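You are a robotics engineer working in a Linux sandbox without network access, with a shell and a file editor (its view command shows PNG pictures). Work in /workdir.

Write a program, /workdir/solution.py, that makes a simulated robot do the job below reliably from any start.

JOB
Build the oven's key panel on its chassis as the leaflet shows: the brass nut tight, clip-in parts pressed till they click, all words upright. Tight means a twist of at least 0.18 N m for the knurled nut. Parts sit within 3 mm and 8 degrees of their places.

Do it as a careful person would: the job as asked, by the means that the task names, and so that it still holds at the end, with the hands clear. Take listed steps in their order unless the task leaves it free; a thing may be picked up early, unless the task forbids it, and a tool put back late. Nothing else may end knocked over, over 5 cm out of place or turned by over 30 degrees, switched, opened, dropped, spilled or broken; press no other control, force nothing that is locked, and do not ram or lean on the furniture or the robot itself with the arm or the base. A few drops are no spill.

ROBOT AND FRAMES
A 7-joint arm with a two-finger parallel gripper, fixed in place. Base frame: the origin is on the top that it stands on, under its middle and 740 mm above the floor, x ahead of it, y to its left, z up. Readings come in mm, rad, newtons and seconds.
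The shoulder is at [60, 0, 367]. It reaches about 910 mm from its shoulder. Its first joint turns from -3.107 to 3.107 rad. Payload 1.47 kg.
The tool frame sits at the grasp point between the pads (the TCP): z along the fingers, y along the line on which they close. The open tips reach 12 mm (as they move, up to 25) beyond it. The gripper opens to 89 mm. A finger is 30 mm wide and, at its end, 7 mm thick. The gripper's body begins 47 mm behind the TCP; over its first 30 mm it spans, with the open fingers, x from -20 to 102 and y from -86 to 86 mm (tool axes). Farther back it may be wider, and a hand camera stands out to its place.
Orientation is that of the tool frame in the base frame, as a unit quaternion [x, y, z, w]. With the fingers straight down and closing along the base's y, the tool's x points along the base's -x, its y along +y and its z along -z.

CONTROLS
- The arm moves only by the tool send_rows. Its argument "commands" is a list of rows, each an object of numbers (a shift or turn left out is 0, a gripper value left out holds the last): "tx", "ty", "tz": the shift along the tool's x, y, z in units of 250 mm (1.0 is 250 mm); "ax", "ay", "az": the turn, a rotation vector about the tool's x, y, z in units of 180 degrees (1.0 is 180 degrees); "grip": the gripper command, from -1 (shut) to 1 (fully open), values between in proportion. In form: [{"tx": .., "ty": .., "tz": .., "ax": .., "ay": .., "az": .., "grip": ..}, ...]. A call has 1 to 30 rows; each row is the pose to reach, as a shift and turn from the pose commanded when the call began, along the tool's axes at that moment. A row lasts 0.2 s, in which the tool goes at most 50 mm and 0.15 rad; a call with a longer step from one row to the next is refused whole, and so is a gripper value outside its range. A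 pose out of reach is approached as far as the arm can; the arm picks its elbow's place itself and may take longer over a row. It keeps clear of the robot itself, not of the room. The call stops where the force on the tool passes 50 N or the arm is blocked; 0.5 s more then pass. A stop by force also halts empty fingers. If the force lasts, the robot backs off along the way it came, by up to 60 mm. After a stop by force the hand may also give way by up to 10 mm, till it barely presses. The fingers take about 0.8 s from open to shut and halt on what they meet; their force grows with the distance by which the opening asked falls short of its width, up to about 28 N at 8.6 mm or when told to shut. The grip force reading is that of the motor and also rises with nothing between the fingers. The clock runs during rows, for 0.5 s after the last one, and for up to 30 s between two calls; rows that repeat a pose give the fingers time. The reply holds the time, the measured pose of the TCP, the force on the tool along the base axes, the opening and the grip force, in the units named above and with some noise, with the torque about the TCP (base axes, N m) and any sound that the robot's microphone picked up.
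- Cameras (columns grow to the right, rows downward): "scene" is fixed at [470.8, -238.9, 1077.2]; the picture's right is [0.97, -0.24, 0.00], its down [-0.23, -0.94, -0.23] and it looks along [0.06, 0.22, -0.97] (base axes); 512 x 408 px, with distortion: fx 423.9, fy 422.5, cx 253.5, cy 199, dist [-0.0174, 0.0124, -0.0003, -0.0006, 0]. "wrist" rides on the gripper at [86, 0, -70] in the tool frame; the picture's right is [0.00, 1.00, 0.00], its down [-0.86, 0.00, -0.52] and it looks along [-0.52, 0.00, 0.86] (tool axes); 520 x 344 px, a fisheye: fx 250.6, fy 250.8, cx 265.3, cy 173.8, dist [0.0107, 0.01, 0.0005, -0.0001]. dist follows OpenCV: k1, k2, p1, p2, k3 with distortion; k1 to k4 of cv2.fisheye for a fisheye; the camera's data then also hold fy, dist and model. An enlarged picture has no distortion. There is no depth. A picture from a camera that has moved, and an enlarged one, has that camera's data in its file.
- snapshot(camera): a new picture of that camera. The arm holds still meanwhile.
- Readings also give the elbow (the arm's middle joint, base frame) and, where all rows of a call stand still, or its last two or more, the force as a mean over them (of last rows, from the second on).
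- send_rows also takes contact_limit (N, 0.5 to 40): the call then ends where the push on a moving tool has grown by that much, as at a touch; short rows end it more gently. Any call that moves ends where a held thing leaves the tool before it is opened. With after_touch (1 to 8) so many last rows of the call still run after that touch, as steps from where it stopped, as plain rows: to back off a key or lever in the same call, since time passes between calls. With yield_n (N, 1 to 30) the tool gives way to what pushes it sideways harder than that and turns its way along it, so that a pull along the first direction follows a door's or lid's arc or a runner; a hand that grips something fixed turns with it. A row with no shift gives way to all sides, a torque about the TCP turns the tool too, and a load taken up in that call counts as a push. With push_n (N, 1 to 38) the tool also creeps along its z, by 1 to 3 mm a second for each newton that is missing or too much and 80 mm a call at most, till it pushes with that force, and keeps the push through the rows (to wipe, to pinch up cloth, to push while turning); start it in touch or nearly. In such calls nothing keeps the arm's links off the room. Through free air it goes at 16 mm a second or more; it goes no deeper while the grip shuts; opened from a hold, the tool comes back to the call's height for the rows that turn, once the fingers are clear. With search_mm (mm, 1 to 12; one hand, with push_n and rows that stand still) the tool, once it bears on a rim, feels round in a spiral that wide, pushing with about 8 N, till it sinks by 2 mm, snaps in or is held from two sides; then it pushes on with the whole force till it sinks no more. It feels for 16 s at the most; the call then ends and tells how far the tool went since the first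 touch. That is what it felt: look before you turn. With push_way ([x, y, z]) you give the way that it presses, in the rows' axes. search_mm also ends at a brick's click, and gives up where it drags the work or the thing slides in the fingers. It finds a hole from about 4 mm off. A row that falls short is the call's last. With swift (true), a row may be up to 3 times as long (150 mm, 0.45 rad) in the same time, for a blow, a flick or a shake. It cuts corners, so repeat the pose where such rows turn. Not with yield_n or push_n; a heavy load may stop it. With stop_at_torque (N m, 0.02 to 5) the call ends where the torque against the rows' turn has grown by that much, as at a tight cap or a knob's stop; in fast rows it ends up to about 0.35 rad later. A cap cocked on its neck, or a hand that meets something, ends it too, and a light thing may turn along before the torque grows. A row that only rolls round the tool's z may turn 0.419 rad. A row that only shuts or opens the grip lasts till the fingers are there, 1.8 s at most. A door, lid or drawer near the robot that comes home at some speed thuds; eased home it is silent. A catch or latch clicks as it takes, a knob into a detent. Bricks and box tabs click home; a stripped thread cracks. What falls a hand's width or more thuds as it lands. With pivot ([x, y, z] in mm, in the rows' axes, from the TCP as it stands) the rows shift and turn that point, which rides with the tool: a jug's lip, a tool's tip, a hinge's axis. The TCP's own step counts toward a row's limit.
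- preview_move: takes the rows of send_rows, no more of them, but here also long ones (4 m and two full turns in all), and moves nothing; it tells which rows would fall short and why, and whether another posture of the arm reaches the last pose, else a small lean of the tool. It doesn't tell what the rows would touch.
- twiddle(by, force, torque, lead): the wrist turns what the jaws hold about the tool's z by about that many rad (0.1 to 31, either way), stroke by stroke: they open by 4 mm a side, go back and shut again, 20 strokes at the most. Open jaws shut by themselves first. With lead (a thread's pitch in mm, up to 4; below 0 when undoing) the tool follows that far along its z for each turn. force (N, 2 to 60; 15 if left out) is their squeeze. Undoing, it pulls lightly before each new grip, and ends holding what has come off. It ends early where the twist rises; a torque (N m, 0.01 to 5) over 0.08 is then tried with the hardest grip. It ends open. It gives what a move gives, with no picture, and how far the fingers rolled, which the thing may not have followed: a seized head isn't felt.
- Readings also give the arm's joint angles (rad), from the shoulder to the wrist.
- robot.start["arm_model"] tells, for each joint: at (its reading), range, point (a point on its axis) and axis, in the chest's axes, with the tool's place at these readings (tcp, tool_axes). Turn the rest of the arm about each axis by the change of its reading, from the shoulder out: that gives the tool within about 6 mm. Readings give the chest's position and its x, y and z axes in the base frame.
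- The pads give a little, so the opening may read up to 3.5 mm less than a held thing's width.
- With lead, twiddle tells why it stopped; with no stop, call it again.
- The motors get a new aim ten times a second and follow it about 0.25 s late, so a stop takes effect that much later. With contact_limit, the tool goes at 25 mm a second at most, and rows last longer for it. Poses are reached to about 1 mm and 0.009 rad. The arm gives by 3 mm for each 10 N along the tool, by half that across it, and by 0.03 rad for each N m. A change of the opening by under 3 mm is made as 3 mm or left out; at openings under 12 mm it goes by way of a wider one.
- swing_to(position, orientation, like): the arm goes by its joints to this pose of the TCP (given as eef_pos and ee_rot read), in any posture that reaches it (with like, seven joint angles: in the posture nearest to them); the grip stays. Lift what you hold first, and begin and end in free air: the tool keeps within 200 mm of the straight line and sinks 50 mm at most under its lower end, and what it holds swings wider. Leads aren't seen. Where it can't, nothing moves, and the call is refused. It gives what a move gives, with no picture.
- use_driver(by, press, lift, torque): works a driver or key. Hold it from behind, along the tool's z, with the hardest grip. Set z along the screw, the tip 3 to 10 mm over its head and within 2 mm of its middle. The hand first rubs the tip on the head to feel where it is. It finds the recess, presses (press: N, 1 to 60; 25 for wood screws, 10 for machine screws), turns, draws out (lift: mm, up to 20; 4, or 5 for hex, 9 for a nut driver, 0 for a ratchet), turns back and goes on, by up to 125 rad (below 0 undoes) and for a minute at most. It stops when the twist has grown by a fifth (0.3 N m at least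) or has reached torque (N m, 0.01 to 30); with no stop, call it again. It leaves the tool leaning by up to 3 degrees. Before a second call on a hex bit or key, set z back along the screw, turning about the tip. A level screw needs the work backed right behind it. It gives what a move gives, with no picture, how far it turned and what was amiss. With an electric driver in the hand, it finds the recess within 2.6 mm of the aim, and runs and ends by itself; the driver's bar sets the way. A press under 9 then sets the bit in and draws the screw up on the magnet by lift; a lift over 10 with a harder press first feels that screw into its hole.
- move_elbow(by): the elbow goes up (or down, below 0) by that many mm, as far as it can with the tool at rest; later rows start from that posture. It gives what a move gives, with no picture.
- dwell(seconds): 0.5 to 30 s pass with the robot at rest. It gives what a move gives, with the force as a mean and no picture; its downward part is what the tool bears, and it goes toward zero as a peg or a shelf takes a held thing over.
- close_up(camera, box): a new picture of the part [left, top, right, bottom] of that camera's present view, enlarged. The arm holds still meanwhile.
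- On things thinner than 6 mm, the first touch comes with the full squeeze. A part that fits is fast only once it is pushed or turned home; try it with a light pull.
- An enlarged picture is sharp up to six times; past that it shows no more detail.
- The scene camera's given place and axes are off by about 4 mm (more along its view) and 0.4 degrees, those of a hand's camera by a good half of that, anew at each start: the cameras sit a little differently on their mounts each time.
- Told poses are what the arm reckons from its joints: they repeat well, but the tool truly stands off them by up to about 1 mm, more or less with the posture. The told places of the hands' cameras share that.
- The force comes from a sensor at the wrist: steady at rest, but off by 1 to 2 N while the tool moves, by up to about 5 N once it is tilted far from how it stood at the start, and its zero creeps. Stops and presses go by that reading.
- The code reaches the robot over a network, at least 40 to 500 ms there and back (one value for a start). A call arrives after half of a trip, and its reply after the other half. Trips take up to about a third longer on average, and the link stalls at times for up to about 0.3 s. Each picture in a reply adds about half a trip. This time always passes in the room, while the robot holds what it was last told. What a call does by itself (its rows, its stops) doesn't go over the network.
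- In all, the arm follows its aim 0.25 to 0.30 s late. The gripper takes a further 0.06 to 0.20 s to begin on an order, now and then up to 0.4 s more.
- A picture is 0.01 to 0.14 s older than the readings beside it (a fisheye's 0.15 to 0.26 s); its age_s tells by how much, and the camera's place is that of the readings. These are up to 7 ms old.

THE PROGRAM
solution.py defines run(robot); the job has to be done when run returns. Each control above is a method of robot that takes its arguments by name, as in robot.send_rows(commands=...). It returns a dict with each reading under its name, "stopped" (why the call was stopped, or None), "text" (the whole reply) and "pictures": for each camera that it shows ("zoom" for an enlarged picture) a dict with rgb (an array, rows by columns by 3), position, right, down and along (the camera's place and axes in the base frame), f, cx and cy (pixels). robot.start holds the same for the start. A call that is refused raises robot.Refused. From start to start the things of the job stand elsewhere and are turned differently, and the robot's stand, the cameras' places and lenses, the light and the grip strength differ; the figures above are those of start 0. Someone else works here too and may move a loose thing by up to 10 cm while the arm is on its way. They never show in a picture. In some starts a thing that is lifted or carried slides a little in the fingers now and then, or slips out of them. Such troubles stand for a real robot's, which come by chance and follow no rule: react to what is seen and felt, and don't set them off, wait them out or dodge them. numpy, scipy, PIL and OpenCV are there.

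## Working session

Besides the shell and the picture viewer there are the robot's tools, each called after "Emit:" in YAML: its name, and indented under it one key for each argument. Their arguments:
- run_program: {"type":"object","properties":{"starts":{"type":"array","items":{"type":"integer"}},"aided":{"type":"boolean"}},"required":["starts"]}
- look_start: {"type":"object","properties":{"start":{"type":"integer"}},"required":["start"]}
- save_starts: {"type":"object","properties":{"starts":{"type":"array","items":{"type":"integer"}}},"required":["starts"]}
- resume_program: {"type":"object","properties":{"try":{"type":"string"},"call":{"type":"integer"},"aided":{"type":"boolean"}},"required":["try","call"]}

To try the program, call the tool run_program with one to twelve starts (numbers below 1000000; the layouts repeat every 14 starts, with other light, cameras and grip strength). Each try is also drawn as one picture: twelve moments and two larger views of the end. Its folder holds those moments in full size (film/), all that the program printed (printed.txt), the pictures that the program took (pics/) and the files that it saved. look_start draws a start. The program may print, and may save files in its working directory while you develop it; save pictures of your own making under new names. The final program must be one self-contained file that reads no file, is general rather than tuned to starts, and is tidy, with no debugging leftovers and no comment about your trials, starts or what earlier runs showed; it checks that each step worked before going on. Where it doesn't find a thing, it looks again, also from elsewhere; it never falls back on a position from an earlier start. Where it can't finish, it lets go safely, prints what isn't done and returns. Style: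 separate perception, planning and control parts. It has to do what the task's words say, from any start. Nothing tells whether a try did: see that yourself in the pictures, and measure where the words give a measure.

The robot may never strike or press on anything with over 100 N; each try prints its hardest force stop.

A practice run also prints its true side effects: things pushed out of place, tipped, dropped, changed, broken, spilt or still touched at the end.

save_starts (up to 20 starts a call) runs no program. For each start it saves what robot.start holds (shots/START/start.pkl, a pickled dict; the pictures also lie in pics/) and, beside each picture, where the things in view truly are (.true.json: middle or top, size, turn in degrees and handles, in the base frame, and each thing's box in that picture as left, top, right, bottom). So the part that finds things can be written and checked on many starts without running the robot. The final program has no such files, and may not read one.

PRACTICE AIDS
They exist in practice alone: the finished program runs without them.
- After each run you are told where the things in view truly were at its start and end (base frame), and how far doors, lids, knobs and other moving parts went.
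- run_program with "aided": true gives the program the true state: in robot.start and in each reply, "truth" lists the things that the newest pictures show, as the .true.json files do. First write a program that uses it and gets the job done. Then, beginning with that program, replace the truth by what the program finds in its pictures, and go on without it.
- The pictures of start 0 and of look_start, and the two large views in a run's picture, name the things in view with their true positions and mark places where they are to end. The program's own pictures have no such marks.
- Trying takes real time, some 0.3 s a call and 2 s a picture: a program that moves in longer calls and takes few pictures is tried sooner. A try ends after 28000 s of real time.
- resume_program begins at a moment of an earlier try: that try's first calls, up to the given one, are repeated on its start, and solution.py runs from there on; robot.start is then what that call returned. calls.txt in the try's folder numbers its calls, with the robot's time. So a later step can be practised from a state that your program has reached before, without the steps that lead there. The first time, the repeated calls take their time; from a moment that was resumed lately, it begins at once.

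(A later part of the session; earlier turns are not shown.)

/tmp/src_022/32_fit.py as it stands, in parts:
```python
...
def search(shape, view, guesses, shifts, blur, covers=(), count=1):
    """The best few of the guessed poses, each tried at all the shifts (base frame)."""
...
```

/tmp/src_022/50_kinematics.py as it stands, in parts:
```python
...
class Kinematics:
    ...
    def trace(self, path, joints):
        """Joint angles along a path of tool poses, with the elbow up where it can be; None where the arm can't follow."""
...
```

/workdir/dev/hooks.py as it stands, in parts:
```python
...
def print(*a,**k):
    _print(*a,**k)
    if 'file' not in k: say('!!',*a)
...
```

Emit:
run_program:
  starts: [56,57,58,59,60,61,62,63,64,65,67,68]

```text
start 56: the program ran to its end; ended at 1117 s after 498 calls; force stops 0; side effects: none; picture: runs/023_start56/film.png
truly, at the start (base frame, mm): scale ring middle [666.0, -140.0, 4.0], turned -133.0 degrees; coil spring middle [357.0, 104.0, 7.0], turned -128.0 degrees; coil spring middle [382.0, -185.0, 7.0], turned 143.0 degrees; display board middle [437.0, 72.0, 8.0], turned 54.0 degrees; display cover middle [278.0, 84.0, 10.0], turned 118.0 degrees; switch board middle [224.0, -107.0, 6.0], turned 50.0 degrees; key frame middle [359.0, -79.0, 9.0], turned 104.0 degrees; thaw key cap middle [649.0, -8.0, 8.0], turned -150.0 degrees; power key cap middle [627.0, 183.0, 8.0], turned 52.0 degrees; timer key cap middle [784.0, 49.0, 8.0], turned -6.0 degrees; minus key cap middle [717.0, 50.0, 8.0], turned 141.0 degrees; plate key cap middle [437.0, -48.0, 8.0], turned -118.0 degrees; plus key cap middle [471.0, -68.0, 8.0], turned -94.0 degrees; round beeper middle [465.0, 4.0, 7.0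], turned -56.0 degrees; knurled nut middle [774.0, -69.0, 5.0], turned -44.0 degrees; timer knob middle [748.0, 166.0, 11.0], turned -39.0 degrees
truly, at the end (base frame, mm): scale ring middle [550.0, -27.0, 28.0], turned 137.0 degrees; display cover middle [550.0, 115.0, 34.0], turned 180.0 degrees; key frame middle [550.0, 47.0, 33.0], turned 180.0 degrees; thaw key cap middle [524.0, 61.0, 44.0], turned -180.0 degrees; power key cap middle [550.0, 62.0, 44.0], turned -180.0 degrees; timer key cap middle [576.0, 61.0, 44.0], turned 0.0 degrees; minus key cap middle [524.0, 32.0, 44.0], turned -180.0 degrees; plate key cap middle [550.0, 32.0, 44.0], turned 180.0 degrees; plus key cap middle [576.0, 32.0, 44.0], turned 0.0 degrees; round beeper middle [516.0, -1.0, 31.0], turned -56.0 degrees; timer knob middle [550.0, -27.0, 43.0], turned -114.0 degrees; stop key cap middle [525.0, -68.0, 33.0], turned 0.0 degrees; start key cap middle [575.0, -68.0, 33.0], turned 0.0 degrees; open button middle [550.0, -101.0, 33.0], turned 0.0 degrees; leaflet middle [510.0, 319.0, 133.0], turned 2.0 degrees
switch board: it slipped out of the fingers
The key panel is built.

start 57: the program ran to its end; ended at 1009 s after 514 calls; force stops 0; side effects: none; picture: runs/023_start57/film.png
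truly, at the start (base frame, mm): scale ring middle [690.0, 50.0, 4.0], turned -49.0 degrees; coil spring middle [497.0, -34.0, 7.0], turned 55.0 degrees; coil spring middle [358.0, 26.0, 7.0], turned 109.0 degrees; display board middle [350.0, 145.0, 8.0], turned -58.0 degrees; display cover middle [148.0, 371.0, 10.0], turned 85.0 degrees; switch board middle [185.0, 196.0, 6.0], turned -120.0 degrees; key frame middle [261.0, 29.0, 9.0], turned -175.0 degrees; thaw key cap middle [630.0, 275.0, 8.0], turned 90.0 degrees; power key cap middle [412.0, -74.0, 8.0], turned -112.0 degrees; timer key cap middle [599.0, 107.0, 8.0], turned -108.0 degrees; minus key cap middle [688.0, -18.0, 8.0], turned 156.0 degrees; plate key cap middle [539.0, 98.0, 8.0], turned -33.0 degrees; plus key cap middle [740.0, 288.0, 8.0], turned -169.0 degrees; round beeper middle [248.0, 175.0, 7.0], turned -82.0 degrees; knurled nut middle [788.0, 257.0, 5.0], turned 88.0 degrees; timer knob middle [783.0, 73.0, 11.0], turned 60.0 degrees
truly, at the end (base frame, mm): scale ring middle [450.0, 73.0, 28.0], turned -139.0 degrees; display cover middle [450.0, 215.0, 34.0], turned 0.0 degrees; key frame middle [450.0, 147.0, 33.0], turned -180.0 degrees; thaw key cap middle [424.0, 162.0, 44.0], turned 180.0 degrees; power key cap middle [450.0, 161.0, 44.0], turned 0.0 degrees; timer key cap middle [476.0, 162.0, 44.0], turned 0.0 degrees; minus key cap middle [424.0, 132.0, 44.0], turned 180.0 degrees; plate key cap middle [450.0, 133.0, 44.0], turned 0.0 degrees; plus key cap middle [476.0, 132.0, 44.0], turned 180.0 degrees; round beeper middle [416.0, 99.0, 31.0], turned -82.0 degrees; timer knob middle [450.0, 73.0, 43.0], turned 45.0 degrees; stop key cap middle [425.0, 32.0, 33.0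], turned 0.0 degrees; start key cap middle [475.0, 32.0, 33.0], turned 0.0 degrees; open button middle [450.0, -1.0, 33.0], turned 0.0 degrees; leaflet middle [465.0, 432.0, 133.0], turned -3.0 degrees
STOP key: it slipped out of the fingers
The key panel is built.

start 58: the program ran to its end; ended at 986 s after 533 calls; force stops 0; side effects: none; picture: runs/023_start58/film.png
truly, at the start (base frame, mm): scale ring middle [778.0, 80.0, 4.0], turned -127.0 degrees; coil spring middle [592.0, -25.0, 7.0], turned 79.0 degrees; coil spring middle [265.0, -105.0, 7.0], turned -132.0 degrees; display board middle [482.0, 227.0, 8.0], turned 178.0 degrees; display cover middle [286.0, 65.0, 10.0], turned 6.0 degrees; switch board middle [240.0, 167.0, 6.0], turned 166.0 degrees; key frame middle [192.0, -24.0, 9.0], turned 30.0 degrees; thaw key cap middle [611.0, 153.0, 8.0], turned -15.0 degrees; power key cap middle [351.0, 142.0, 8.0], turned -144.0 degrees; timer key cap middle [637.0, -87.0, 8.0], turned 142.0 degrees; minus key cap middle [621.0, 23.0, 8.0], turned 112.0 degrees; plate key cap middle [760.0, 190.0, 8.0], turned 144.0 degrees; plus key cap middle [583.0, 71.0, 8.0], turned 140.0 degrees; round beeper middle [423.0, 17.0, 7.0], turned -10.0 degrees; knurled nut middle [772.0, -70.0, 5.0], turned 146.0 degrees; timer knob middle [678.0, 232.0, 11.0], turned 163.0 degrees
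truly, at the end (base frame, mm): scale ring middle [500.0, 23.0, 28.0], turned 143.0 degrees; display cover middle [500.0, 165.0, 34.0], turned 0.0 degrees; key frame middle [500.0, 97.0, 33.0], turned 0.0 degrees; thaw key cap middle [474.0, 112.0, 44.0], turned 0.0 degrees; power key cap middle [500.0, 112.0, 44.0], turned -180.0 degrees; timer key cap middle [526.0, 112.0, 44.0], turned -180.0 degrees; minus key cap middle [474.0, 83.0, 44.0], turned -180.0 degrees; plate key cap middle [500.0, 83.0, 44.0], turned 0.0 degrees; plus key cap middle [526.0, 83.0, 44.0], turned 180.0 degrees; round beeper middle [466.0, 49.0, 31.0], turned -10.0 degrees; timer knob middle [500.0, 23.0, 43.0], turned -152.0 degrees; stop key cap middle [475.0, -18.0, 33.0], turned 0.0 degrees; start key cap middle [525.0, -18.0, 33.0], turned 0.0 degrees; open button middle [500.0, -51.0, 33.0], turned 0.0 degrees; leaflet middle [453.0, 404.0, 133.0], turned 2.0 degrees
display board: its print can't be read
purple cap: its print can't be read
The key panel is built.

start 59: the program ran to its end; ended at 957 s after 517 calls; force stops 0; side effects: none; picture: runs/023_start59/film.png
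truly, at the start (base frame, mm): scale ring middle [636.0, 56.0, 4.0], turned -14.0 degrees; coil spring middle [330.0, 130.0, 7.0], turned -94.0 degrees; coil spring middle [528.0, 102.0, 7.0], turned -89.0 degrees; display board middle [167.0, -26.0, 8.0], turned -180.0 degrees; display cover middle [157.0, 258.0, 10.0], turned -77.0 degrees; switch board middle [162.0, 120.0, 6.0], turned -134.0 degrees; key frame middle [277.0, 253.0, 9.0], turned -63.0 degrees; thaw key cap middle [352.0, 198.0, 8.0], turned 34.0 degrees; power key cap middle [735.0, 52.0, 8.0], turned 42.0 degrees; timer key cap middle [605.0, 211.0, 8.0], turned -92.0 degrees; minus key cap middle [681.0, 183.0, 8.0], turned 17.0 degrees; plate key cap middle [438.0, 308.0, 8.0], turned -106.0 degrees; plus key cap middle [747.0, 160.0, 8.0], turned 15.0 degrees; round beeper middle [234.0, -45.0, 7.0], turned -156.0 degrees; knurled nut middle [754.0, 274.0, 5.0], turned -170.0 degrees; timer knob middle [574.0, -55.0, 11.0], turned -117.0 degrees
truly, at the end (base frame, mm): scale ring middle [450.0, 73.0, 28.0], turned -119.0 degrees; display cover middle [450.0, 215.0, 34.0], turned 180.0 degrees; key frame middle [450.0, 147.0, 33.0], turned 0.0 degrees; thaw key cap middle [424.0, 161.0, 44.0], turned 0.0 degrees; power key cap middle [450.0, 161.0, 44.0], turned 0.0 degrees; timer key cap middle [476.0, 161.0, 44.0], turned -180.0 degrees; minus key cap middle [424.0, 132.0, 44.0], turned -1.0 degrees; plate key cap middle [450.0, 132.0, 45.0], turned 2.0 degrees; plus key cap middle [476.0, 132.0, 44.0], turned 0.0 degrees; round beeper middle [416.0, 99.0, 31.0], turned -169.0 degrees; timer knob middle [450.0, 73.0, 43.0], turned -87.0 degrees; stop key cap middle [425.0, 32.0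, 33.0], turned 0.0 degrees; start key cap middle [475.0, 32.0, 33.0], turned 0.0 degrees; open button middle [450.0, -1.0, 33.0], turned 0.0 degrees; leaflet middle [441.0, 453.0, 133.0], turned -1.0 degrees
beeper: it slid in the fingers
switch board: it is not where it was seen
The key panel is built.

start 60: the program ran to its end; ended at 844 s after 454 calls; force stops 0; side effects: none; picture: runs/023_start60/film.png
truly, at the start (base frame, mm): scale ring middle [305.0, -63.0, 4.0], turned -76.0 degrees; coil spring middle [408.0, 120.0, 7.0], turned 35.0 degrees; coil spring middle [277.0, -158.0, 7.0], turned -96.0 degrees; display board middle [323.0, 122.0, 8.0], turned -83.0 degrees; display cover middle [375.0, 16.0, 10.0], turned 179.0 degrees; switch board middle [177.0, 184.0, 6.0], turned -130.0 degrees; key frame middle [220.0, 39.0, 9.0], turned 97.0 degrees; thaw key cap middle [771.0, 2.0, 8.0], turned 77.0 degrees; power key cap middle [772.0, 57.0, 8.0], turned -110.0 degrees; timer key cap middle [847.0, 3.0, 8.0], turned -72.0 degrees; minus key cap middle [741.0, 163.0, 8.0], turned -131.0 degrees; plate key cap middle [800.0, -138.0, 8.0], turned -73.0 degrees; plus key cap middle [673.0, -152.0, 8.0], turned -141.0 degrees; round beeper middle [599.0, -62.0, 7.0], turned -109.0 degrees; knurled nut middle [583.0, 196.0, 5.0], turned -146.0 degrees; timer knob middle [680.0, -38.0, 11.0], turned 68.0 degrees
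truly, at the end (base frame, mm): scale ring middle [500.0, -27.0, 28.0], turned -151.0 degrees; display cover middle [500.0, 115.0, 34.0], turned -180.0 degrees; key frame middle [500.0, 47.0, 33.0], turned -180.0 degrees; thaw key cap middle [474.0, 62.0, 44.0], turned 180.0 degrees; power key cap middle [500.0, 62.0, 44.0], turned 0.0 degrees; timer key cap middle [526.0, 62.0, 44.0], turned -180.0 degrees; minus key cap middle [474.0, 33.0, 44.0], turned -180.0 degrees; plate key cap middle [500.0, 33.0, 44.0], turned -180.0 degrees; plus key cap middle [526.0, 33.0, 44.0], turned -180.0 degrees; round beeper middle [466.0, -1.0, 31.0], turned -124.0 degrees; timer knob middle [500.0, -27.0, 43.0], turned 39.0 degrees; stop key cap middle [475.0, -68.0, 33.0], turned 0.0 degrees; start key cap middle [525.0, -68.0, 33.0], turned 0.0 degrees; open button middle [500.0, -101.0, 33.0], turned 0.0 degrees; leaflet middle [510.0, 341.0, 133.0], turned -1.0 degrees
The key panel is built.

start 61: the program ran to its end; ended at 1071 s after 623 calls; force stops 0; side effects: none; picture: runs/023_start61/film.png
truly, at the start (base frame, mm): scale ring middle [748.0, -48.0, 4.0], turned 136.0 degrees; coil spring middle [157.0, -139.0, 7.0], turned -148.0 degrees; coil spring middle [541.0, -79.0, 7.0], turned 174.0 degrees; display board middle [180.0, 237.0, 8.0], turned -34.0 degrees; display cover middle [282.0, 19.0, 10.0], turned -174.0 degrees; switch board middle [252.0, 99.0, 6.0], turned -160.0 degrees; key frame middle [277.0, -87.0, 9.0], turned -127.0 degrees; thaw key cap middle [743.0, 16.0, 8.0], turned 121.0 degrees; power key cap middle [357.0, -132.0, 8.0], turned -145.0 degrees; timer key cap middle [588.0, -6.0, 8.0], turned 32.0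 degrees; minus key cap middle [584.0, -49.0, 8.0], turned 164.0 degrees; plate key cap middle [333.0, 91.0, 8.0], turned -60.0 degrees; plus key cap middle [653.0, 42.0, 8.0], turned 95.0 degrees; round beeper middle [447.0, -183.0, 7.0], turned -2.0 degrees; knurled nut middle [596.0, 96.0, 5.0], turned 144.0 degrees; timer knob middle [841.0, -149.0, 11.0], turned 105.0 degrees
truly, at the end (base frame, mm): scale ring middle [450.0, -27.0, 28.0], turned -13.0 degrees; display cover middle [450.0, 115.0, 34.0], turned 180.0 degrees; key frame middle [450.0, 47.0, 33.0], turned -180.0 degrees; thaw key cap middle [424.0, 62.0, 44.0], turned -180.0 degrees; power key cap middle [450.0, 62.0, 44.0], turned -180.0 degrees; timer key cap middle [476.0, 62.0, 44.0], turned 0.0 degrees; minus key cap middle [424.0, 33.0, 44.0], turned -180.0 degrees; plate key cap middle [450.0, 33.0, 44.0], turned 0.0 degrees; plus key cap middle [476.0, 33.0, 44.0], turned 180.0 degrees; round beeper middle [416.0, -1.0, 31.0], turned 43.0 degrees; timer knob middle [450.0, -27.0, 43.0], turned 90.0 degrees; stop key cap middle [425.0, -68.0, 33.0], turned 0.0 degrees; start key cap middle [475.0, -68.0, 33.0], turned 0.0 degrees; open button middle [450.0, -101.0, 33.0], turned 0.0 degrees; leaflet middle [456.0, 333.0, 133.0], turned 8.0 degrees
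display board: no clear way was found
display board: the jaws did not get it
display board: it is not where it was seen
display board: no clear way was found
display board: no clear way was found
display board: no clear way was found
display board: the arm found no way there
display board: the arm found no way there
The key panel is built.

start 62: the program ran to its end; ended at 846 s after 452 calls; force stops 0; side effects: none; picture: runs/023_start62/film.png
truly, at the start (base frame, mm): scale ring middle [598.0, -28.0, 4.0], turned 61.0 degrees; coil spring middle [324.0, 43.0, 7.0], turned 176.0 degrees; coil spring middle [173.0, 48.0, 7.0], turned -152.0 degrees; display board middle [457.0, 285.0, 8.0], turned 177.0 degrees; display cover middle [189.0, 179.0, 10.0], turned -135.0 degrees; switch board middle [301.0, 190.0, 6.0], turned 156.0 degrees; key frame middle [312.0, -29.0, 9.0], turned -148.0 degrees; thaw key cap middle [688.0, 110.0, 8.0], turned -44.0 degrees; power key cap middle [804.0, 299.0, 8.0], turned -93.0 degrees; timer key cap middle [599.0, 197.0, 8.0], turned -18.0 degrees; minus key cap middle [707.0, 56.0, 8.0], turned -112.0 degrees; plate key cap middle [804.0, 206.0, 8.0], turned -155.0 degrees; plus key cap middle [760.0, 97.0, 8.0], turned -129.0 degrees; round beeper middle [403.0, -80.0, 7.0], turned -180.0 degrees; knurled nut middle [559.0, 271.0, 5.0], turned 4.0 degrees; timer knob middle [708.0, 200.0, 11.0], turned -31.0 degrees
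truly, at the end (base frame, mm): scale ring middle [500.0, 73.0, 28.0], turned 31.0 degrees; display cover middle [500.0, 215.0, 34.0], turned -180.0 degrees; key frame middle [500.0, 147.0, 33.0], turned -180.0 degrees; thaw key cap middle [474.0, 162.0, 44.0], turned 0.0 degrees; power key cap middle [500.0, 162.0, 44.0], turned 0.0 degrees; timer key cap middle [526.0, 162.0, 44.0], turned 0.0 degrees; minus key cap middle [474.0, 132.0, 44.0], turned -178.0 degrees; plate key cap middle [500.0, 133.0, 44.0], turned 180.0 degrees; plus key cap middle [526.0, 132.0, 44.0], turned -180.0 degrees; round beeper middle [466.0, 99.0, 31.0], turned 135.0 degrees; timer knob middle [500.0, 73.0, 43.0], turned -1.0 degrees; stop key cap middle [475.0, 32.0, 33.0], turned 0.0 degrees; start key cap middle [525.0, 32.0, 33.0], turned 0.0 degrees; open button middle [500.0, -1.0, 33.0], turned 0.0 degrees; leaflet middle [427.0, 419.0, 133.0], turned 1.0 degrees
The key panel is built.

start 63: the program ran to its end; ended at 1005 s after 494 calls; force stops 0; side effects: none; picture: runs/023_start63/film.png
truly, at the start (base frame, mm): scale ring middle [664.0, -10.0, 4.0], turned -110.0 degrees; coil spring middle [403.0, 161.0, 7.0], turned 172.0 degrees; display board middle [322.0, 6.0, 8.0], turned -40.0 degrees; display cover middle [264.0, 214.0, 10.0], turned 46.0 degrees; switch board middle [295.0, 111.0, 6.0], turned -80.0 degrees; key frame middle [174.0, -46.0, 9.0], turned 6.0 degrees; thaw key cap middle [765.0, 65.0, 8.0], turned -92.0 degrees; power key cap middle [589.0, -87.0, 8.0], turned 67.0 degrees; timer key cap middle [597.0, 123.0, 8.0], turned -32.0 degrees; minus key cap middle [755.0, 24.0, 8.0], turned -147.0 degrees; plate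 key cap middle [625.0, 49.0, 8.0], turned -18.0 degrees; plus key cap middle [400.0, 83.0, 8.0], turned 24.0 degrees; round beeper middle [275.0, -65.0, 7.0], turned 101.0 degrees; knurled nut middle [745.0, 154.0, 5.0], turned -169.0 degrees; timer knob middle [682.0, 152.0, 11.0], turned 179.0 degrees; stop key cap middle [739.0, 271.0, 9.0], turned -111.0 degrees
truly, at the end (base frame, mm): scale ring middle [500.0, 23.0, 28.0], turned -124.0 degrees; display cover middle [500.0, 165.0, 34.0], turned 0.0 degrees; key frame middle [500.0, 97.0, 33.0], turned 180.0 degrees; thaw key cap middle [474.0, 111.0, 44.0], turned 0.0 degrees; power key cap middle [500.0, 111.0, 44.0], turned 180.0 degrees; timer key cap middle [526.0, 112.0, 44.0], turned 0.0 degrees; minus key cap middle [474.0, 83.0, 44.0], turned 180.0 degrees; plate key cap middle [500.0, 82.0, 44.0], turned 0.0 degrees; plus key cap middle [526.0, 82.0, 44.0], turned 0.0 degrees; round beeper middle [466.0, 49.0, 31.0], turned 102.0 degrees; timer knob middle [500.0, 23.0, 43.0], turned -151.0 degrees; stop key cap middle [475.0, -18.0, 33.0], turned 0.0 degrees; start key cap middle [525.0, -18.0, 33.0], turned 0.0 degrees; open button middle [500.0, -51.0, 33.0], turned 0.0 degrees; leaflet middle [420.0, 399.0, 133.0], turned 6.0 degrees
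switch board: it slipped out of the fingers
The key panel is built.

start 64: the program ran to its end; ended at 877 s after 474 calls; force stops 0; side effects: none; picture: runs/023_start64/film.png
truly, at the start (base frame, mm): scale ring middle [861.0, 30.0, 4.0], turned 84.0 degrees; coil spring middle [598.0, 247.0, 7.0], turned -44.0 degrees; coil spring middle [242.0, 66.0, 7.0], turned -180.0 degrees; display board middle [410.0, 32.0, 8.0], turned -113.0 degrees; display cover middle [222.0, 147.0, 10.0], turned -6.0 degrees; switch board middle [379.0, -65.0, 6.0], turned -127.0 degrees; key frame middle [217.0, 268.0, 9.0], turned -148.0 degrees; thaw key cap middle [502.0, 245.0, 8.0], turned 13.0 degrees; power key cap middle [748.0, 100.0, 8.0], turned 105.0 degrees; timer key cap middle [642.0, 278.0, 8.0], turned -24.0 degrees; minus key cap middle [822.0, 127.0, 8.0], turned -17.0 degrees; plate key cap middle [676.0, -60.0, 8.0], turned 85.0 degrees; plus key cap middle [775.0, 25.0, 8.0], turned -155.0 degrees; round beeper middle [353.0, -133.0, 7.0], turned 16.0 degrees; knurled nut middle [711.0, 42.0, 5.0], turned 32.0 degrees; timer knob middle [660.0, 117.0, 11.0], turned 70.0 degrees
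truly, at the end (base frame, mm): scale ring middle [550.0, 23.0, 28.0], turned 81.0 degrees; display cover middle [550.0, 165.0, 34.0], turned 0.0 degrees; key frame middle [550.0, 97.0, 33.0], turned -180.0 degrees; thaw key cap middle [524.0, 112.0, 44.0], turned 0.0 degrees; power key cap middle [550.0, 112.0, 44.0], turned 180.0 degrees; timer key cap middle [576.0, 112.0, 44.0], turned 0.0 degrees; minus key cap middle [524.0, 83.0, 44.0], turned 0.0 degrees; plate key cap middle [550.0, 83.0, 44.0], turned -180.0 degrees; plus key cap middle [576.0, 83.0, 45.0], turned -180.0 degrees; round beeper middle [516.0, 49.0, 31.0], turned 122.0 degrees; timer knob middle [550.0, 23.0, 43.0], turned 25.0 degrees; stop key cap middle [525.0, -18.0, 33.0], turned 0.0 degrees; start key cap middle [575.0, -18.0, 33.0], turned 0.0 degrees; open button middle [550.0, -51.0, 33.0], turned 0.0 degrees; leaflet middle [525.0, 414.0, 133.0], turned 2.0 degrees
scale ring: it is not where it was seen
The key panel is built.

start 65: the program ran to its end; ended at 902 s after 482 calls; force stops 0; side effects: none; picture: runs/023_start65/film.png
truly, at the start (base frame, mm): scale ring middle [742.0, 180.0, 4.0], turned 160.0 degrees; coil spring middle [214.0, 212.0, 7.0], turned -117.0 degrees; coil spring middle [294.0, 61.0, 7.0], turned 71.0 degrees; display board middle [380.0, 216.0, 8.0], turned -18.0 degrees; display cover middle [242.0, 291.0, 10.0], turned 14.0 degrees; switch board middle [413.0, 124.0, 6.0], turned 55.0 degrees; key frame middle [285.0, 162.0, 9.0], turned -99.0 degrees; thaw key cap middle [774.0, -23.0, 8.0], turned 48.0 degrees; power key cap middle [436.0, -42.0, 8.0], turned -42.0 degrees; timer key cap middle [568.0, -47.0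, 8.0], turned -71.0 degrees; minus key cap middle [813.0, 27.0, 8.0], turned 88.0 degrees; plate key cap middle [772.0, 301.0, 8.0], turned 168.0 degrees; plus key cap middle [726.0, -9.0, 8.0], turned -169.0 degrees; round beeper middle [489.0, 269.0, 7.0], turned 169.0 degrees; knurled nut middle [821.0, 167.0, 5.0], turned -43.0 degrees; timer knob middle [741.0, 55.0, 11.0], turned -76.0 degrees
truly, at the end (base frame, mm): scale ring middle [550.0, 73.0, 28.0], turned 39.0 degrees; display cover middle [550.0, 215.0, 34.0], turned 0.0 degrees; key frame middle [550.0, 147.0, 33.0], turned 0.0 degrees; thaw key cap middle [524.0, 161.0, 44.0], turned -180.0 degrees; power key cap middle [550.0, 162.0, 44.0], turned 0.0 degrees; timer key cap middle [576.0, 162.0, 44.0], turned 0.0 degrees; minus key cap middle [524.0, 132.0, 44.0], turned 180.0 degrees; plate key cap middle [550.0, 132.0, 44.0], turned 180.0 degrees; plus key cap middle [576.0, 133.0, 44.0], turned -180.0 degrees; round beeper middle [516.0, 99.0, 31.0], turned 79.0 degrees; timer knob middle [550.0, 73.0, 43.0], turned -151.0 degrees; stop key cap middle [525.0, 32.0, 33.0], turned 0.0 degrees; start key cap middle [575.0, 32.0, 33.0], turned 0.0 degrees; open button middle [550.0, -1.0, 33.0], turned 0.0 degrees; leaflet middle [526.0, 444.0, 133.0], turned -2.0 degrees
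left spring: it is not seen on its place
right spring: it is not where it was seen
The key panel is built.

start 67: the program ran to its end; ended at 1095 s after 504 calls; force stops 0; side effects: none; picture: runs/023_start67/film.png
truly, at the start (base frame, mm): scale ring middle [853.0, -190.0, 4.0], turned 0.0 degrees; coil spring middle [224.0, -150.0, 7.0], turned -128.0 degrees; coil spring middle [189.0, -288.0, 7.0], turned 120.0 degrees; display board middle [91.0, -253.0, 8.0], turned -109.0 degrees; display cover middle [272.0, -92.0, 10.0], turned -171.0 degrees; switch board middle [418.0, -373.0, 6.0], turned 82.0 degrees; key frame middle [267.0, -211.0, 9.0], turned -175.0 degrees; thaw key cap middle [784.0, -299.0, 8.0], turned -22.0 degrees; power key cap middle [700.0, -266.0, 8.0], turned -84.0 degrees; timer key cap middle [469.0, -24.0, 8.0], turned -151.0 degrees; minus key cap middle [664.0, -53.0, 8.0], turned 83.0 degrees; plate key cap middle [529.0, -132.0, 8.0], turned 89.0 degrees; plus key cap middle [703.0, -159.0, 8.0], turned -92.0 degrees; round beeper middle [672.0, -329.0, 7.0], turned 57.0 degrees; knurled nut middle [791.0, -248.0, 5.0], turned -97.0 degrees; timer knob middle [584.0, -163.0, 11.0], turned -135.0 degrees
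truly, at the end (base frame, mm): scale ring middle [450.0, -227.0, 28.0], turned -15.0 degrees; display cover middle [450.0, -85.0, 34.0], turned -180.0 degrees; key frame middle [450.0, -153.0, 33.0], turned 0.0 degrees; thaw key cap middle [424.0, -138.0, 44.0], turned 0.0 degrees; power key cap middle [450.0, -139.0, 44.0], turned 0.0 degrees; timer key cap middle [476.0, -139.0, 44.0], turned -180.0 degrees; minus key cap middle [424.0, -168.0, 44.0], turned -180.0 degrees; plate key cap middle [450.0, -167.0, 44.0], turned -180.0 degrees; plus key cap middle [476.0, -168.0, 44.0], turned -179.0 degrees; round beeper middle [416.0, -201.0, 31.0], turned 73.0 degrees; timer knob middle [450.0, -227.0, 43.0], turned -121.0 degrees; stop key cap middle [425.0, -268.0, 33.0], turned 0.0 degrees; start key cap middle [475.0, -268.0, 33.0], turned 0.0 degrees; open button middle [450.0, -301.0, 33.0], turned 0.0 degrees; leaflet middle [419.0, 142.0, 133.0], turned 5.0 degrees
white cap: its print can't be read
The key panel is built.

start 68: the program ran to its end; ended at 984 s after 521 calls; force stops 0; side effects: none; picture: runs/023_start68/film.png
truly, at the start (base frame, mm): scale ring middle [867.0, 112.0, 4.0], turned -121.0 degrees; coil spring middle [259.0, 270.0, 7.0], turned 33.0 degrees; coil spring middle [515.0, -55.0, 7.0], turned -174.0 degrees; display board middle [247.0, 66.0, 8.0], turned -57.0 degrees; display cover middle [354.0, 256.0, 10.0], turned -38.0 degrees; switch board middle [353.0, 66.0, 6.0], turned 177.0 degrees; key frame middle [211.0, -45.0, 9.0], turned -77.0 degrees; thaw key cap middle [639.0, 165.0, 8.0], turned 132.0 degrees; power key cap middle [599.0, 33.0, 8.0], turned 15.0 degrees; timer key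 cap middle [607.0, -73.0, 8.0], turned -173.0 degrees; minus key cap middle [656.0, 293.0, 8.0], turned 173.0 degrees; plate key cap middle [750.0, 290.0, 8.0], turned -132.0 degrees; plus key cap middle [687.0, -46.0, 8.0], turned 52.0 degrees; round beeper middle [151.0, 29.0, 7.0], turned -157.0 degrees; knurled nut middle [689.0, 33.0, 5.0], turned 12.0 degrees; timer knob middle [716.0, 147.0, 11.0], turned -171.0 degrees
truly, at the end (base frame, mm): scale ring middle [500.0, 73.0, 28.0], turned -121.0 degrees; display cover middle [500.0, 215.0, 34.0], turned 0.0 degrees; key frame middle [500.0, 147.0, 33.0], turned 180.0 degrees; thaw key cap middle [474.0, 162.0, 44.0], turned 180.0 degrees; power key cap middle [500.0, 162.0, 45.0], turned 1.0 degrees; timer key cap middle [526.0, 162.0, 44.0], turned 180.0 degrees; minus key cap middle [474.0, 132.0, 44.0], turned -180.0 degrees; plate key cap middle [500.0, 132.0, 44.0], turned -180.0 degrees; plus key cap middle [526.0, 133.0, 44.0], turned 0.0 degrees; round beeper middle [466.0, 99.0, 31.0], turned -64.0 degrees; timer knob middle [500.0, 73.0, 43.0], turned -127.0 degrees; stop key cap middle [475.0, 32.0, 33.0], turned 0.0 degrees; start key cap middle [525.0, 32.0, 33.0], turned 0.0 degrees; open button middle [500.0, -1.0, 33.0], turned 0.0 degrees; leaflet middle [507.0, 453.0, 133.0], turned -4.0 degrees
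left spring: it slid in the fingers
key frame: it slipped out of the fingers
STOP key: it slid in the fingers
The key panel is built.
```

```bash
cd /workdir; for s in 56 57 58 59 60 61 62 63 64 65 67 68; do echo -n "$s snaps: "; awk '/^== state/{name=$4" "$5} /heard:/{c[name]++} END{n=0; for(k in c) n++; print n}' runs/023_start$s/trace.txt; done; awk '/^== state 13/,/^== state 14/' runs/023_start59/trace.txt | cut -c1-200 | tail -22
```

```text
56 snaps: 15
57 snaps: 15
58 snaps: 15
59 snaps: 15
60 snaps: 15
61 snaps: 15
62 snaps: 15
63 snaps: 15
64 snaps: 15
65 snaps: 15
67 snaps: 15
68 snaps: 15
  base 0.53 0.14 [-0.86 -0.87  0.15]
385 send_rows insert/enter t=753.9 p=[449.4, 133.1, 81.0] F=[0.1, 0.3, 0.2] T=[-0.04, 0.02, 0.01] o=14.0 g=27 
386 send_rows enter/feel t=755.5 p=[449.2, 133.2, 75.3] F=[-0.1, -0.3, 0.7] T=[0.0, 0.02, -0.01] o=14.0 g=28 STOP 
  >> touch [-0.34 -0.34  4.12] [-0.2 -0.6  0.5] []
387 send_rows enter/press t=756.9 p=[448.9, 132.8, 75.0] F=[0.7, 0.6, 5.5] T=[0.0, 0.04, -0.01] o=14.0 g=28 
  >> press 7 [-0.57 -0.67  3.83] [0.6 0.3 5.3] []
388 send_rows click/press t=758.5 p=[448.8, 132.7, 74.8] F=[-0.8, -0.3, 14.8] T=[-0.03, 0.14, 0.01] o=14.0 g=28 
  >> press 14 [-0.53 -0.77  3.63] [-0.9 -0.6 14.6] []
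389 send_rows click/press t=760.0 p=[448.6, 132.8, 73.3] F=[1.0, 0.7, 16.2] T=[0.0, 0.21, -0.01] o=14.0 g=28 
  >> press 19 [-0.73 -0.67  2.13] [ 0.9  0.4 16. ] []
390 send_rows click/press t=761.5 p=[448.7, 132.6, 72.0] F=[0.5, 1.5, 20.0] T=[0.04, 0.26, -0.01] o=14.0 g=27 
  >> press 23 [-0.56 -0.8   0.83] [ 0.4  1.2 19.8] []
391 send_rows click/press t=762.7 p=[448.6, 132.4, 71.1] F=[0.8, 0.8, 22.3] T=[-0.04, 0.34, -0.03] o=14.0 g=28 ['heard: snap']
  >> press 23 [-0.73 -1.07 -0.07] [ 0.7  0.5 22.1] ['snap']
392 send_rows let_go/press t=765.4 p=[448.5, 132.4, 70.9] F=[2.7, 0.8, -1.4] T=[0.04, -0.15, -0.01] o=14.0 g=28 ['heard: pop']
  >> press 1 [-0.83 -1.07 -0.27] [ 2.6  0.5 -1.6] ['snap', 'pop']
393 send_rows insert/let_go t=766.4 p=[447.8, 133.5, 71.0] F=[0.2, 0.1, 0.0] T=[-0.02, 0.04, -0.01] o=18.0 g=0 ['heard: snap']
394 send_rows insert/let_go t=768.1 p=[448.8, 132.5, 116.1] F=[0.2, 0.0, -0.1] T=[0.0, 0.03, -0.02] o=18.0 g=0 
395 close_up #80 insert/confirm purple cap
  done 0.68 0.71 [-0.7  -0.63  0.44] [0.02 0.01 0.03]
396 send_rows insert/confirm t=769.1 p=[448.8, 133.0, 146.7] F=[0.3, 0.2, 0.0] T=[-0.02, 0.04, -0.02] o=18.0 g=0 
== state 14 black cap call 396
```

View /workdir/runs/023_start59/film.png

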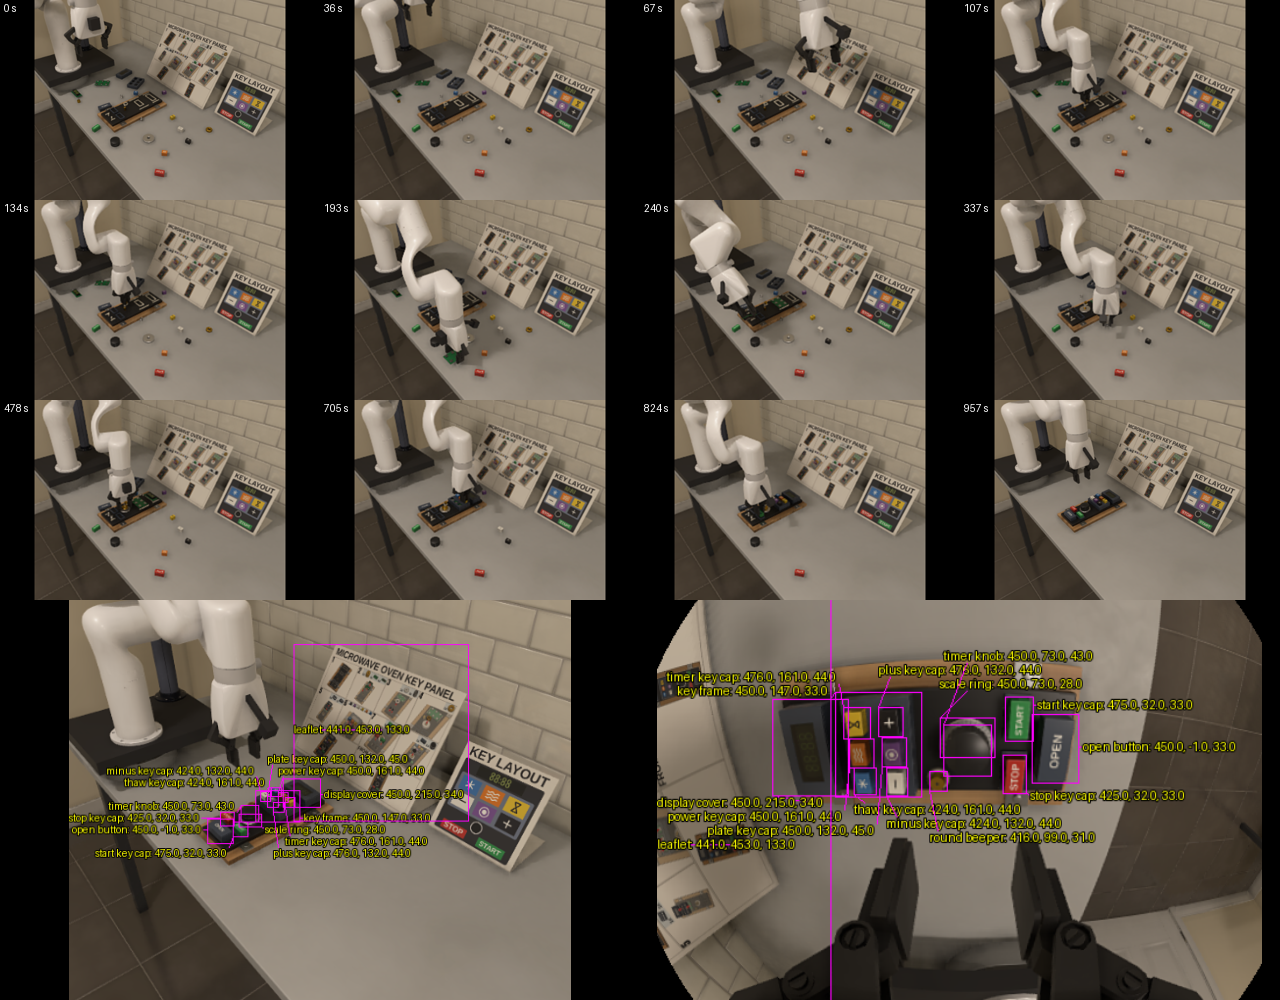

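```bash
cd /workdir && cat > dev/sounds.py <<'E'
import sys,glob,re
for d in sorted(glob.glob('/workdir/runs/%s_*'%sys.argv[1])):
    T=open(d+'/trace.txt').read().split('== state')[1:]
    for s in T:
        name=re.match(r' \d+ (.*) call',s).group(1)
        snd=[(l.split()[2].split('/')[-2:],re.search(r"heard: ([^']*)",l).group(1)) for l in s.split('\n') if 'heard:' in l]
        n=len(re.findall(r'click/press',s)); prod='prod' in s
        if len(snd)>1 or n>2 or prod or (snd and 'snap' not in snd[-1][1]):
            print(d[-2:],name,'presses',n,'PROD' if prod else '',[('/'.join(a),b) for a,b in snd])
E
python3 dev/sounds.py 023
```

```text
56 display cover presses 3  [('click/press', 'snap')]
56 black cap presses 3  [('click/press', 'snap'), ('let_go/press', 'pop'), ('insert/let_go', 'snap')]
57 display cover presses 3  [('click/press', 'snap')]
58 display cover presses 3  [('click/press', 'snap')]
59 display cover presses 3  [('click/press', 'snap')]
59 purple cap presses 4  [('click/press', 'snap'), ('let_go/press', 'pop'), ('insert/let_go', 'snap')]
59 black cap presses 5 PROD [('let_go/press', 'pop'), ('click/press', 'snap')]
60 display cover presses 3  [('click/press', 'snap')]
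60 black cap presses 1  [('click/press', 'snap, pop'), ('let_go/press', 'snap')]
61 display cover presses 3  [('click/press', 'snap')]
62 display cover presses 3  [('click/press', 'snap')]
62 purple cap presses 2  [('click/press', 'snap'), ('let_go/press', 'pop'), ('insert/let_go', 'snap')]
63 display cover presses 3  [('click/press', 'snap')]
64 display cover presses 3  [('click/press', 'snap')]
64 black cap presses 4 PROD [('prod/feel', 'snap')]
65 display cover presses 3  [('click/press', 'snap')]
68 display cover presses 3  [('click/press', 'snap')]
68 yellow cap presses 8 PROD [('let_go/press', 'snap'), ('insert/let_go', 'pop')]
```

```bash
cd /workdir && show(){ awk -v n="$2" '/^== state/{on=index($0,n)} on' runs/023_start$1/trace.txt | grep -A60 -E "^  base" | sed -E 's/ t=[0-9.]+//; s/ send_rows//' | cut -c1-170; }; show 68 "yellow cap"; show 68 "orange cap";  show 59 "black cap"; show 64 "black cap"
```

```text
  base 0.62 0.06 [-0.15 -0.08  0.12]
350 insert/enter p=[524.7, 161.4, 80.6] F=[0.4, 0.0, -0.1] T=[-0.01, 0.03, 0.01] o=14.0 g=28 
351 enter/feel p=[525.1, 161.5, 75.4] F=[-0.3, 0.1, 0.9] T=[-0.03, -0.02, 0.01] o=14.0 g=28 STOP 
  >> touch [0.11 0.1  4.45] [-0.7  0.1  1. ] []
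352 enter/press p=[524.8, 161.4, 75.2] F=[1.1, 0.3, 4.9] T=[0.0, -0.04, -0.01] o=14.0 g=28 
  >> press 7 [0.02 0.07 4.25] [0.7 0.3 5. ] []
353 click/press p=[524.6, 161.3, 74.9] F=[-0.6, 0.1, 12.3] T=[0.0, 0.0, -0.03] o=14.0 g=28 
  >> press 14 [-0.11  0.04  3.95] [-1.   0.1 12.4] []
354 click/press p=[524.4, 161.4, 74.0] F=[0.7, 0.3, 17.9] T=[0.05, 0.24, -0.1] o=14.0 g=28 
  >> press 19 [-0.31  0.21  3.05] [ 0.3  0.3 18. ] []
355 click/press p=[524.2, 161.0, 72.2] F=[3.2, -0.2, 17.3] T=[0.05, 0.19, -0.06] o=14.0 g=28 
  >> press 23 [-0.37 -0.12  1.25] [ 2.8 -0.2 17.4] []
356 click/press p=[524.2, 161.0, 71.7] F=[0.4, 0.6, 21.6] T=[0.05, 0.23, -0.08] o=14.0 g=28 
  >> press 23 [-0.37 -0.12  0.75] [ 0.   0.6 21.7] []
357 let_go/press p=[524.4, 161.4, 71.2] F=[0.8, 0.6, 3.9] T=[0.05, 0.06, -0.03] o=14.0 g=28 ['heard: snap']
  >> press 1 [-0.52  0.14  0.25] [0.4 0.6 4. ] ['snap']
358 insert/let_go p=[524.2, 160.2, 70.8] F=[3.0, -0.3, 1.9] T=[-0.01, 0.01, -0.01] o=17.9 g=0 ['heard: pop']
359 insert/let_go p=[523.8, 160.8, 115.6] F=[0.3, 0.2, 0.1] T=[-0.05, 0.02, 0.01] o=17.9 g=0 
360 insert/prod p=[525.2, 160.9, 91.6] F=[0.3, 0.2, 0.2] T=[-0.05, 0.02, 0.01] o=0.0 g=22 
361 prod/feel p=[524.7, 161.3, 76.5] F=[-0.3, 0.3, 0.9] T=[-0.1, -0.01, 0.01] o=0.0 g=22 STOP 
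362 click/press p=[524.6, 161.0, 76.3] F=[-0.1, 0.0, 14.0] T=[-0.11, -0.02, 0.07] o=0.0 g=22 
363 click/press p=[525.1, 160.3, 76.3] F=[0.1, -0.4, 23.2] T=[-0.08, -0.01, 0.07] o=0.0 g=22 
364 click/press p=[525.1, 160.0, 76.1] F=[-1.0, -0.7, 36.9] T=[-0.09, -0.01, 0.07] o=0.0 g=22 
365 click/press p=[525.1, 159.9, 76.1] F=[0.2, 0.0, 37.9] T=[-0.07, -0.01, -0.01] o=0.0 g=22 
366 prod/press p=[525.3, 160.1, 76.4] F=[2.4, 0.7, 9.5] T=[-0.09, 0.0, 0.02] o=0.0 g=22 
367 insert/prod p=[525.8, 161.4, 121.3] F=[0.3, 0.3, -0.1] T=[-0.09, 0.04, -0.01] o=0.0 g=22 
368 close_up #81 insert/confirm yellow cap
  done 0.54 0.67 [ 0.01 -0.71  0.11] [ 0.02  0.02 -0.05]
369 insert/confirm p=[525.4, 161.1, 151.4] F=[0.2, 0.2, 0.3] T=[-0.06, 0.01, 0.02] o=0.0 g=23 
  base 0.61 0.07 [-0.44 -0.03  0.18]
332 insert/enter p=[499.5, 161.4, 80.8] F=[0.5, 0.2, -0.1] T=[-0.05, 0.05, 0.01] o=14.0 g=28 
333 enter/feel p=[499.8, 161.2, 72.4] F=[0.0, 0.3, 0.8] T=[-0.05, 0.02, 0.01] o=14.0 g=28 STOP 
  >> touch [0.05 0.02 1.24] [-0.5  0.1  0.9] []
334 enter/press p=[499.3, 161.2, 72.2] F=[0.9, 0.2, 5.4] T=[-0.04, -0.04, 0.01] o=14.0 g=28 
  >> press 7 [-0.23  0.02  1.04] [0.4 0.  5.5] []
335 click/press p=[499.0, 161.3, 71.2] F=[-0.7, 0.2, 13.1] T=[-0.06, 0.02, 0.01] o=14.0 g=28 ['heard: snap']
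  >> press 14 [-0.46  0.26  0.04] [-1.2  0.  13.2] ['snap']
336 let_go/press p=[499.1, 161.3, 71.2] F=[2.4, 1.5, 1.9] T=[0.01, -0.08, 0.01] o=14.0 g=28 
  >> press 1 [-0.5   0.19  0.04] [1.9 1.3 2. ] ['snap']
337 insert/let_go p=[497.9, 161.5, 70.5] F=[0.2, 0.4, 0.0] T=[-0.07, 0.01, 0.01] o=17.9 g=0 
338 insert/let_go p=[498.8, 161.5, 116.2] F=[0.1, 0.1, -0.1] T=[-0.03, -0.01, 0.0] o=17.9 g=0 
339 close_up #77 insert/confirm orange cap
  done 0.77 0.71 [-0.56  0.04  0.36] [0.01 0.02 0.37]
340 insert/confirm p=[498.5, 161.8, 146.1] F=[0.5, 0.3, 0.0] T=[-0.07, 0.06, 0.0] o=17.9 g=0 
  base 0.51 0.11 [-0.82 -0.53  0.25]
406 insert/enter p=[475.6, 132.9, 81.9] F=[0.2, 0.0, 0.0] T=[0.0, 0.03, 0.0] o=14.0 g=28 
407 enter/feel p=[475.4, 133.0, 75.9] F=[-0.3, 0.2, 0.6] T=[-0.04, 0.03, 0.0] o=14.0 g=27 STOP 
  >> touch [-0.53 -0.65  4.3 ] [-0.5  0.2  0.6] []
408 enter/press p=[475.0, 133.4, 75.4] F=[-0.3, -0.8, 5.9] T=[-0.06, 0.0, -0.01] o=14.0 g=28 
  >> press 7 [-0.79 -0.25  3.8 ] [-0.5 -0.8  5.9] []
409 click/press p=[474.9, 133.0, 74.9] F=[1.1, 0.8, 12.4] T=[-0.04, 0.06, -0.01] o=14.0 g=28 
  >> press 14 [-0.61 -0.58  3.31] [ 0.9  0.8 12.4] []
410 click/press p=[474.8, 133.0, 74.8] F=[-0.9, -1.3, 19.2] T=[-0.1, 0.09, 0.03] o=14.0 g=28 
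  >> press 19 [-0.71 -0.58  3.21] [-1.1 -1.3 19.2] []
411 click/press p=[474.7, 132.9, 74.7] F=[-0.5, -0.7, 24.3] T=[-0.13, 0.14, 0.0] o=14.0 g=28 
  >> press 23 [-0.74 -0.68  3.11] [-0.7 -0.7 24.3] []
412 click/press p=[474.6, 132.8, 74.6] F=[0.3, 1.7, 21.8] T=[-0.08, 0.12, -0.02] o=14.0 g=28 
  >> press 23 [-0.77 -0.71  3.01] [ 0.1  1.7 21.8] []
413 let_go/press p=[474.3, 133.0, 73.9] F=[2.1, -0.3, 0.8] T=[-0.1, -0.01, 0.01] o=14.0 g=28 ['heard: pop']
  >> press 1 [-1.56 -0.65  2.3 ] [ 1.9 -0.3  0.8] ['pop']
414 insert/let_go p=[472.4, 132.8, 73.6] F=[0.3, 0.2, -0.1] T=[-0.03, 0.05, -0.03] o=18.0 g=0 
415 insert/let_go p=[475.1, 133.2, 116.4] F=[0.2, 0.0, -0.3] T=[0.0, 0.01, -0.02] o=18.0 g=0 
416 insert/prod p=[476.0, 133.9, 92.5] F=[0.6, 0.3, -0.2] T=[-0.04, 0.07, -0.01] o=0.0 g=22 
417 prod/feel p=[476.6, 133.8, 78.4] F=[-0.1, 0.0, 0.9] T=[-0.02, 0.0, -0.01] o=0.0 g=22 STOP 
418 click/press p=[475.5, 133.3, 76.8] F=[0.6, 0.0, 11.3] T=[-0.11, 0.0, 0.0] o=0.0 g=22 ['heard: snap']
419 prod/press p=[475.5, 133.3, 76.9] F=[1.3, 0.6, 5.4] T=[-0.06, 0.0, 0.0] o=0.0 g=21 
420 insert/prod p=[474.9, 134.1, 120.7] F=[0.0, 0.6, 0.0] T=[-0.05, 0.0, -0.02] o=0.0 g=22 
421 close_up #84 insert/confirm black cap
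  done 0.81 0.67 [-0.02 -0.01  0.11] [0.01 0.02 0.01]
422 insert/confirm p=[474.5, 134.0, 150.8] F=[0.1, 0.2, -0.4] T=[-0.02, 0.01, -0.03] o=0.0 g=22 
  base 0.52 0.11 [-0.37 -0.04  0.16]
385 insert/enter p=[572.1, 82.3, 81.5] F=[0.2, -0.6, 0.4] T=[0.09, 0.02, 0.02] o=13.9 g=28 
386 enter/feel p=[571.9, 82.1, 75.7] F=[-0.2, -0.5, 0.7] T=[0.07, 0.0, 0.01] o=13.9 g=28 STOP 
  >> touch [-0.35 -0.01  4.26] [-0.4  0.1  0.3] []
387 enter/press p=[571.4, 82.1, 74.9] F=[0.5, -0.5, 4.9] T=[0.04, 0.1, 0.02] o=13.9 g=28 
  >> press 7 [-0.78 -0.01  3.47] [0.3 0.1 4.5] []
388 click/press p=[571.4, 82.1, 74.6] F=[0.3, 0.1, 11.3] T=[0.03, 0.2, 0.01] o=13.9 g=28 
  >> press 14 [-0.63 -0.01  3.18] [ 0.1  0.7 10.9] []
389 click/press p=[571.3, 82.2, 74.3] F=[0.0, -0.8, 17.6] T=[-0.02, 0.25, 0.01] o=13.9 g=28 
  >> press 19 [-0.66  0.08  2.89] [-0.2 -0.2 17.2] []
390 click/press p=[571.2, 82.2, 74.2] F=[0.5, -0.2, 22.1] T=[-0.04, 0.32, 0.01] o=13.9 g=28 
  >> press 23 [-0.62  0.16  2.81] [ 0.3  0.4 21.7] []
391 click/press p=[571.3, 82.2, 74.1] F=[-0.3, -0.5, 24.0] T=[-0.02, 0.38, 0.02] o=13.9 g=28 
  >> press 23 [-0.59  0.16  2.7 ] [-0.5  0.1 23.6] []
392 let_go/press p=[571.3, 82.2, 74.2] F=[1.0, -1.3, 5.3] T=[0.02, 0.04, 0.05] o=13.9 g=28 
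  >> press 1 [-0.8   0.02  2.77] [ 0.8 -0.7  4.9] []
393 insert/let_go p=[571.2, 82.2, 74.2] F=[0.1, -0.5, 0.4] T=[0.09, 0.0, 0.02] o=18.0 g=0 
394 insert/let_go p=[571.8, 82.2, 116.5] F=[0.1, -0.2, 0.4] T=[0.04, 0.0, 0.01] o=18.0 g=0 
395 insert/prod p=[576.2, 81.8, 92.3] F=[-0.3, -0.3, 0.4] T=[0.06, -0.05, 0.01] o=0.0 g=21 
396 prod/feel p=[576.7, 82.1, 77.5] F=[-0.8, -0.3, 1.5] T=[0.05, -0.04, 0.01] o=0.0 g=22 STOP ['heard: snap']
397 prod/press p=[576.2, 82.0, 77.4] F=[0.2, -0.4, 3.7] T=[0.04, -0.04, 0.01] o=0.0 g=22 
398 insert/prod p=[575.9, 81.8, 121.7] F=[0.0, -0.4, 0.2] T=[0.06, 0.0, 0.01] o=0.0 g=21 
399 close_up #88 insert/confirm black cap
  done 0.53 0.67 [ 0.13 -0.76  0.02] [ 0.02  0.06 -0.3 ]
400 insert/confirm p=[576.1, 82.0, 150.9] F=[0.0, -0.5, 0.2] T=[0.08, 0.0, 0.01] o=0.0 g=22 
```

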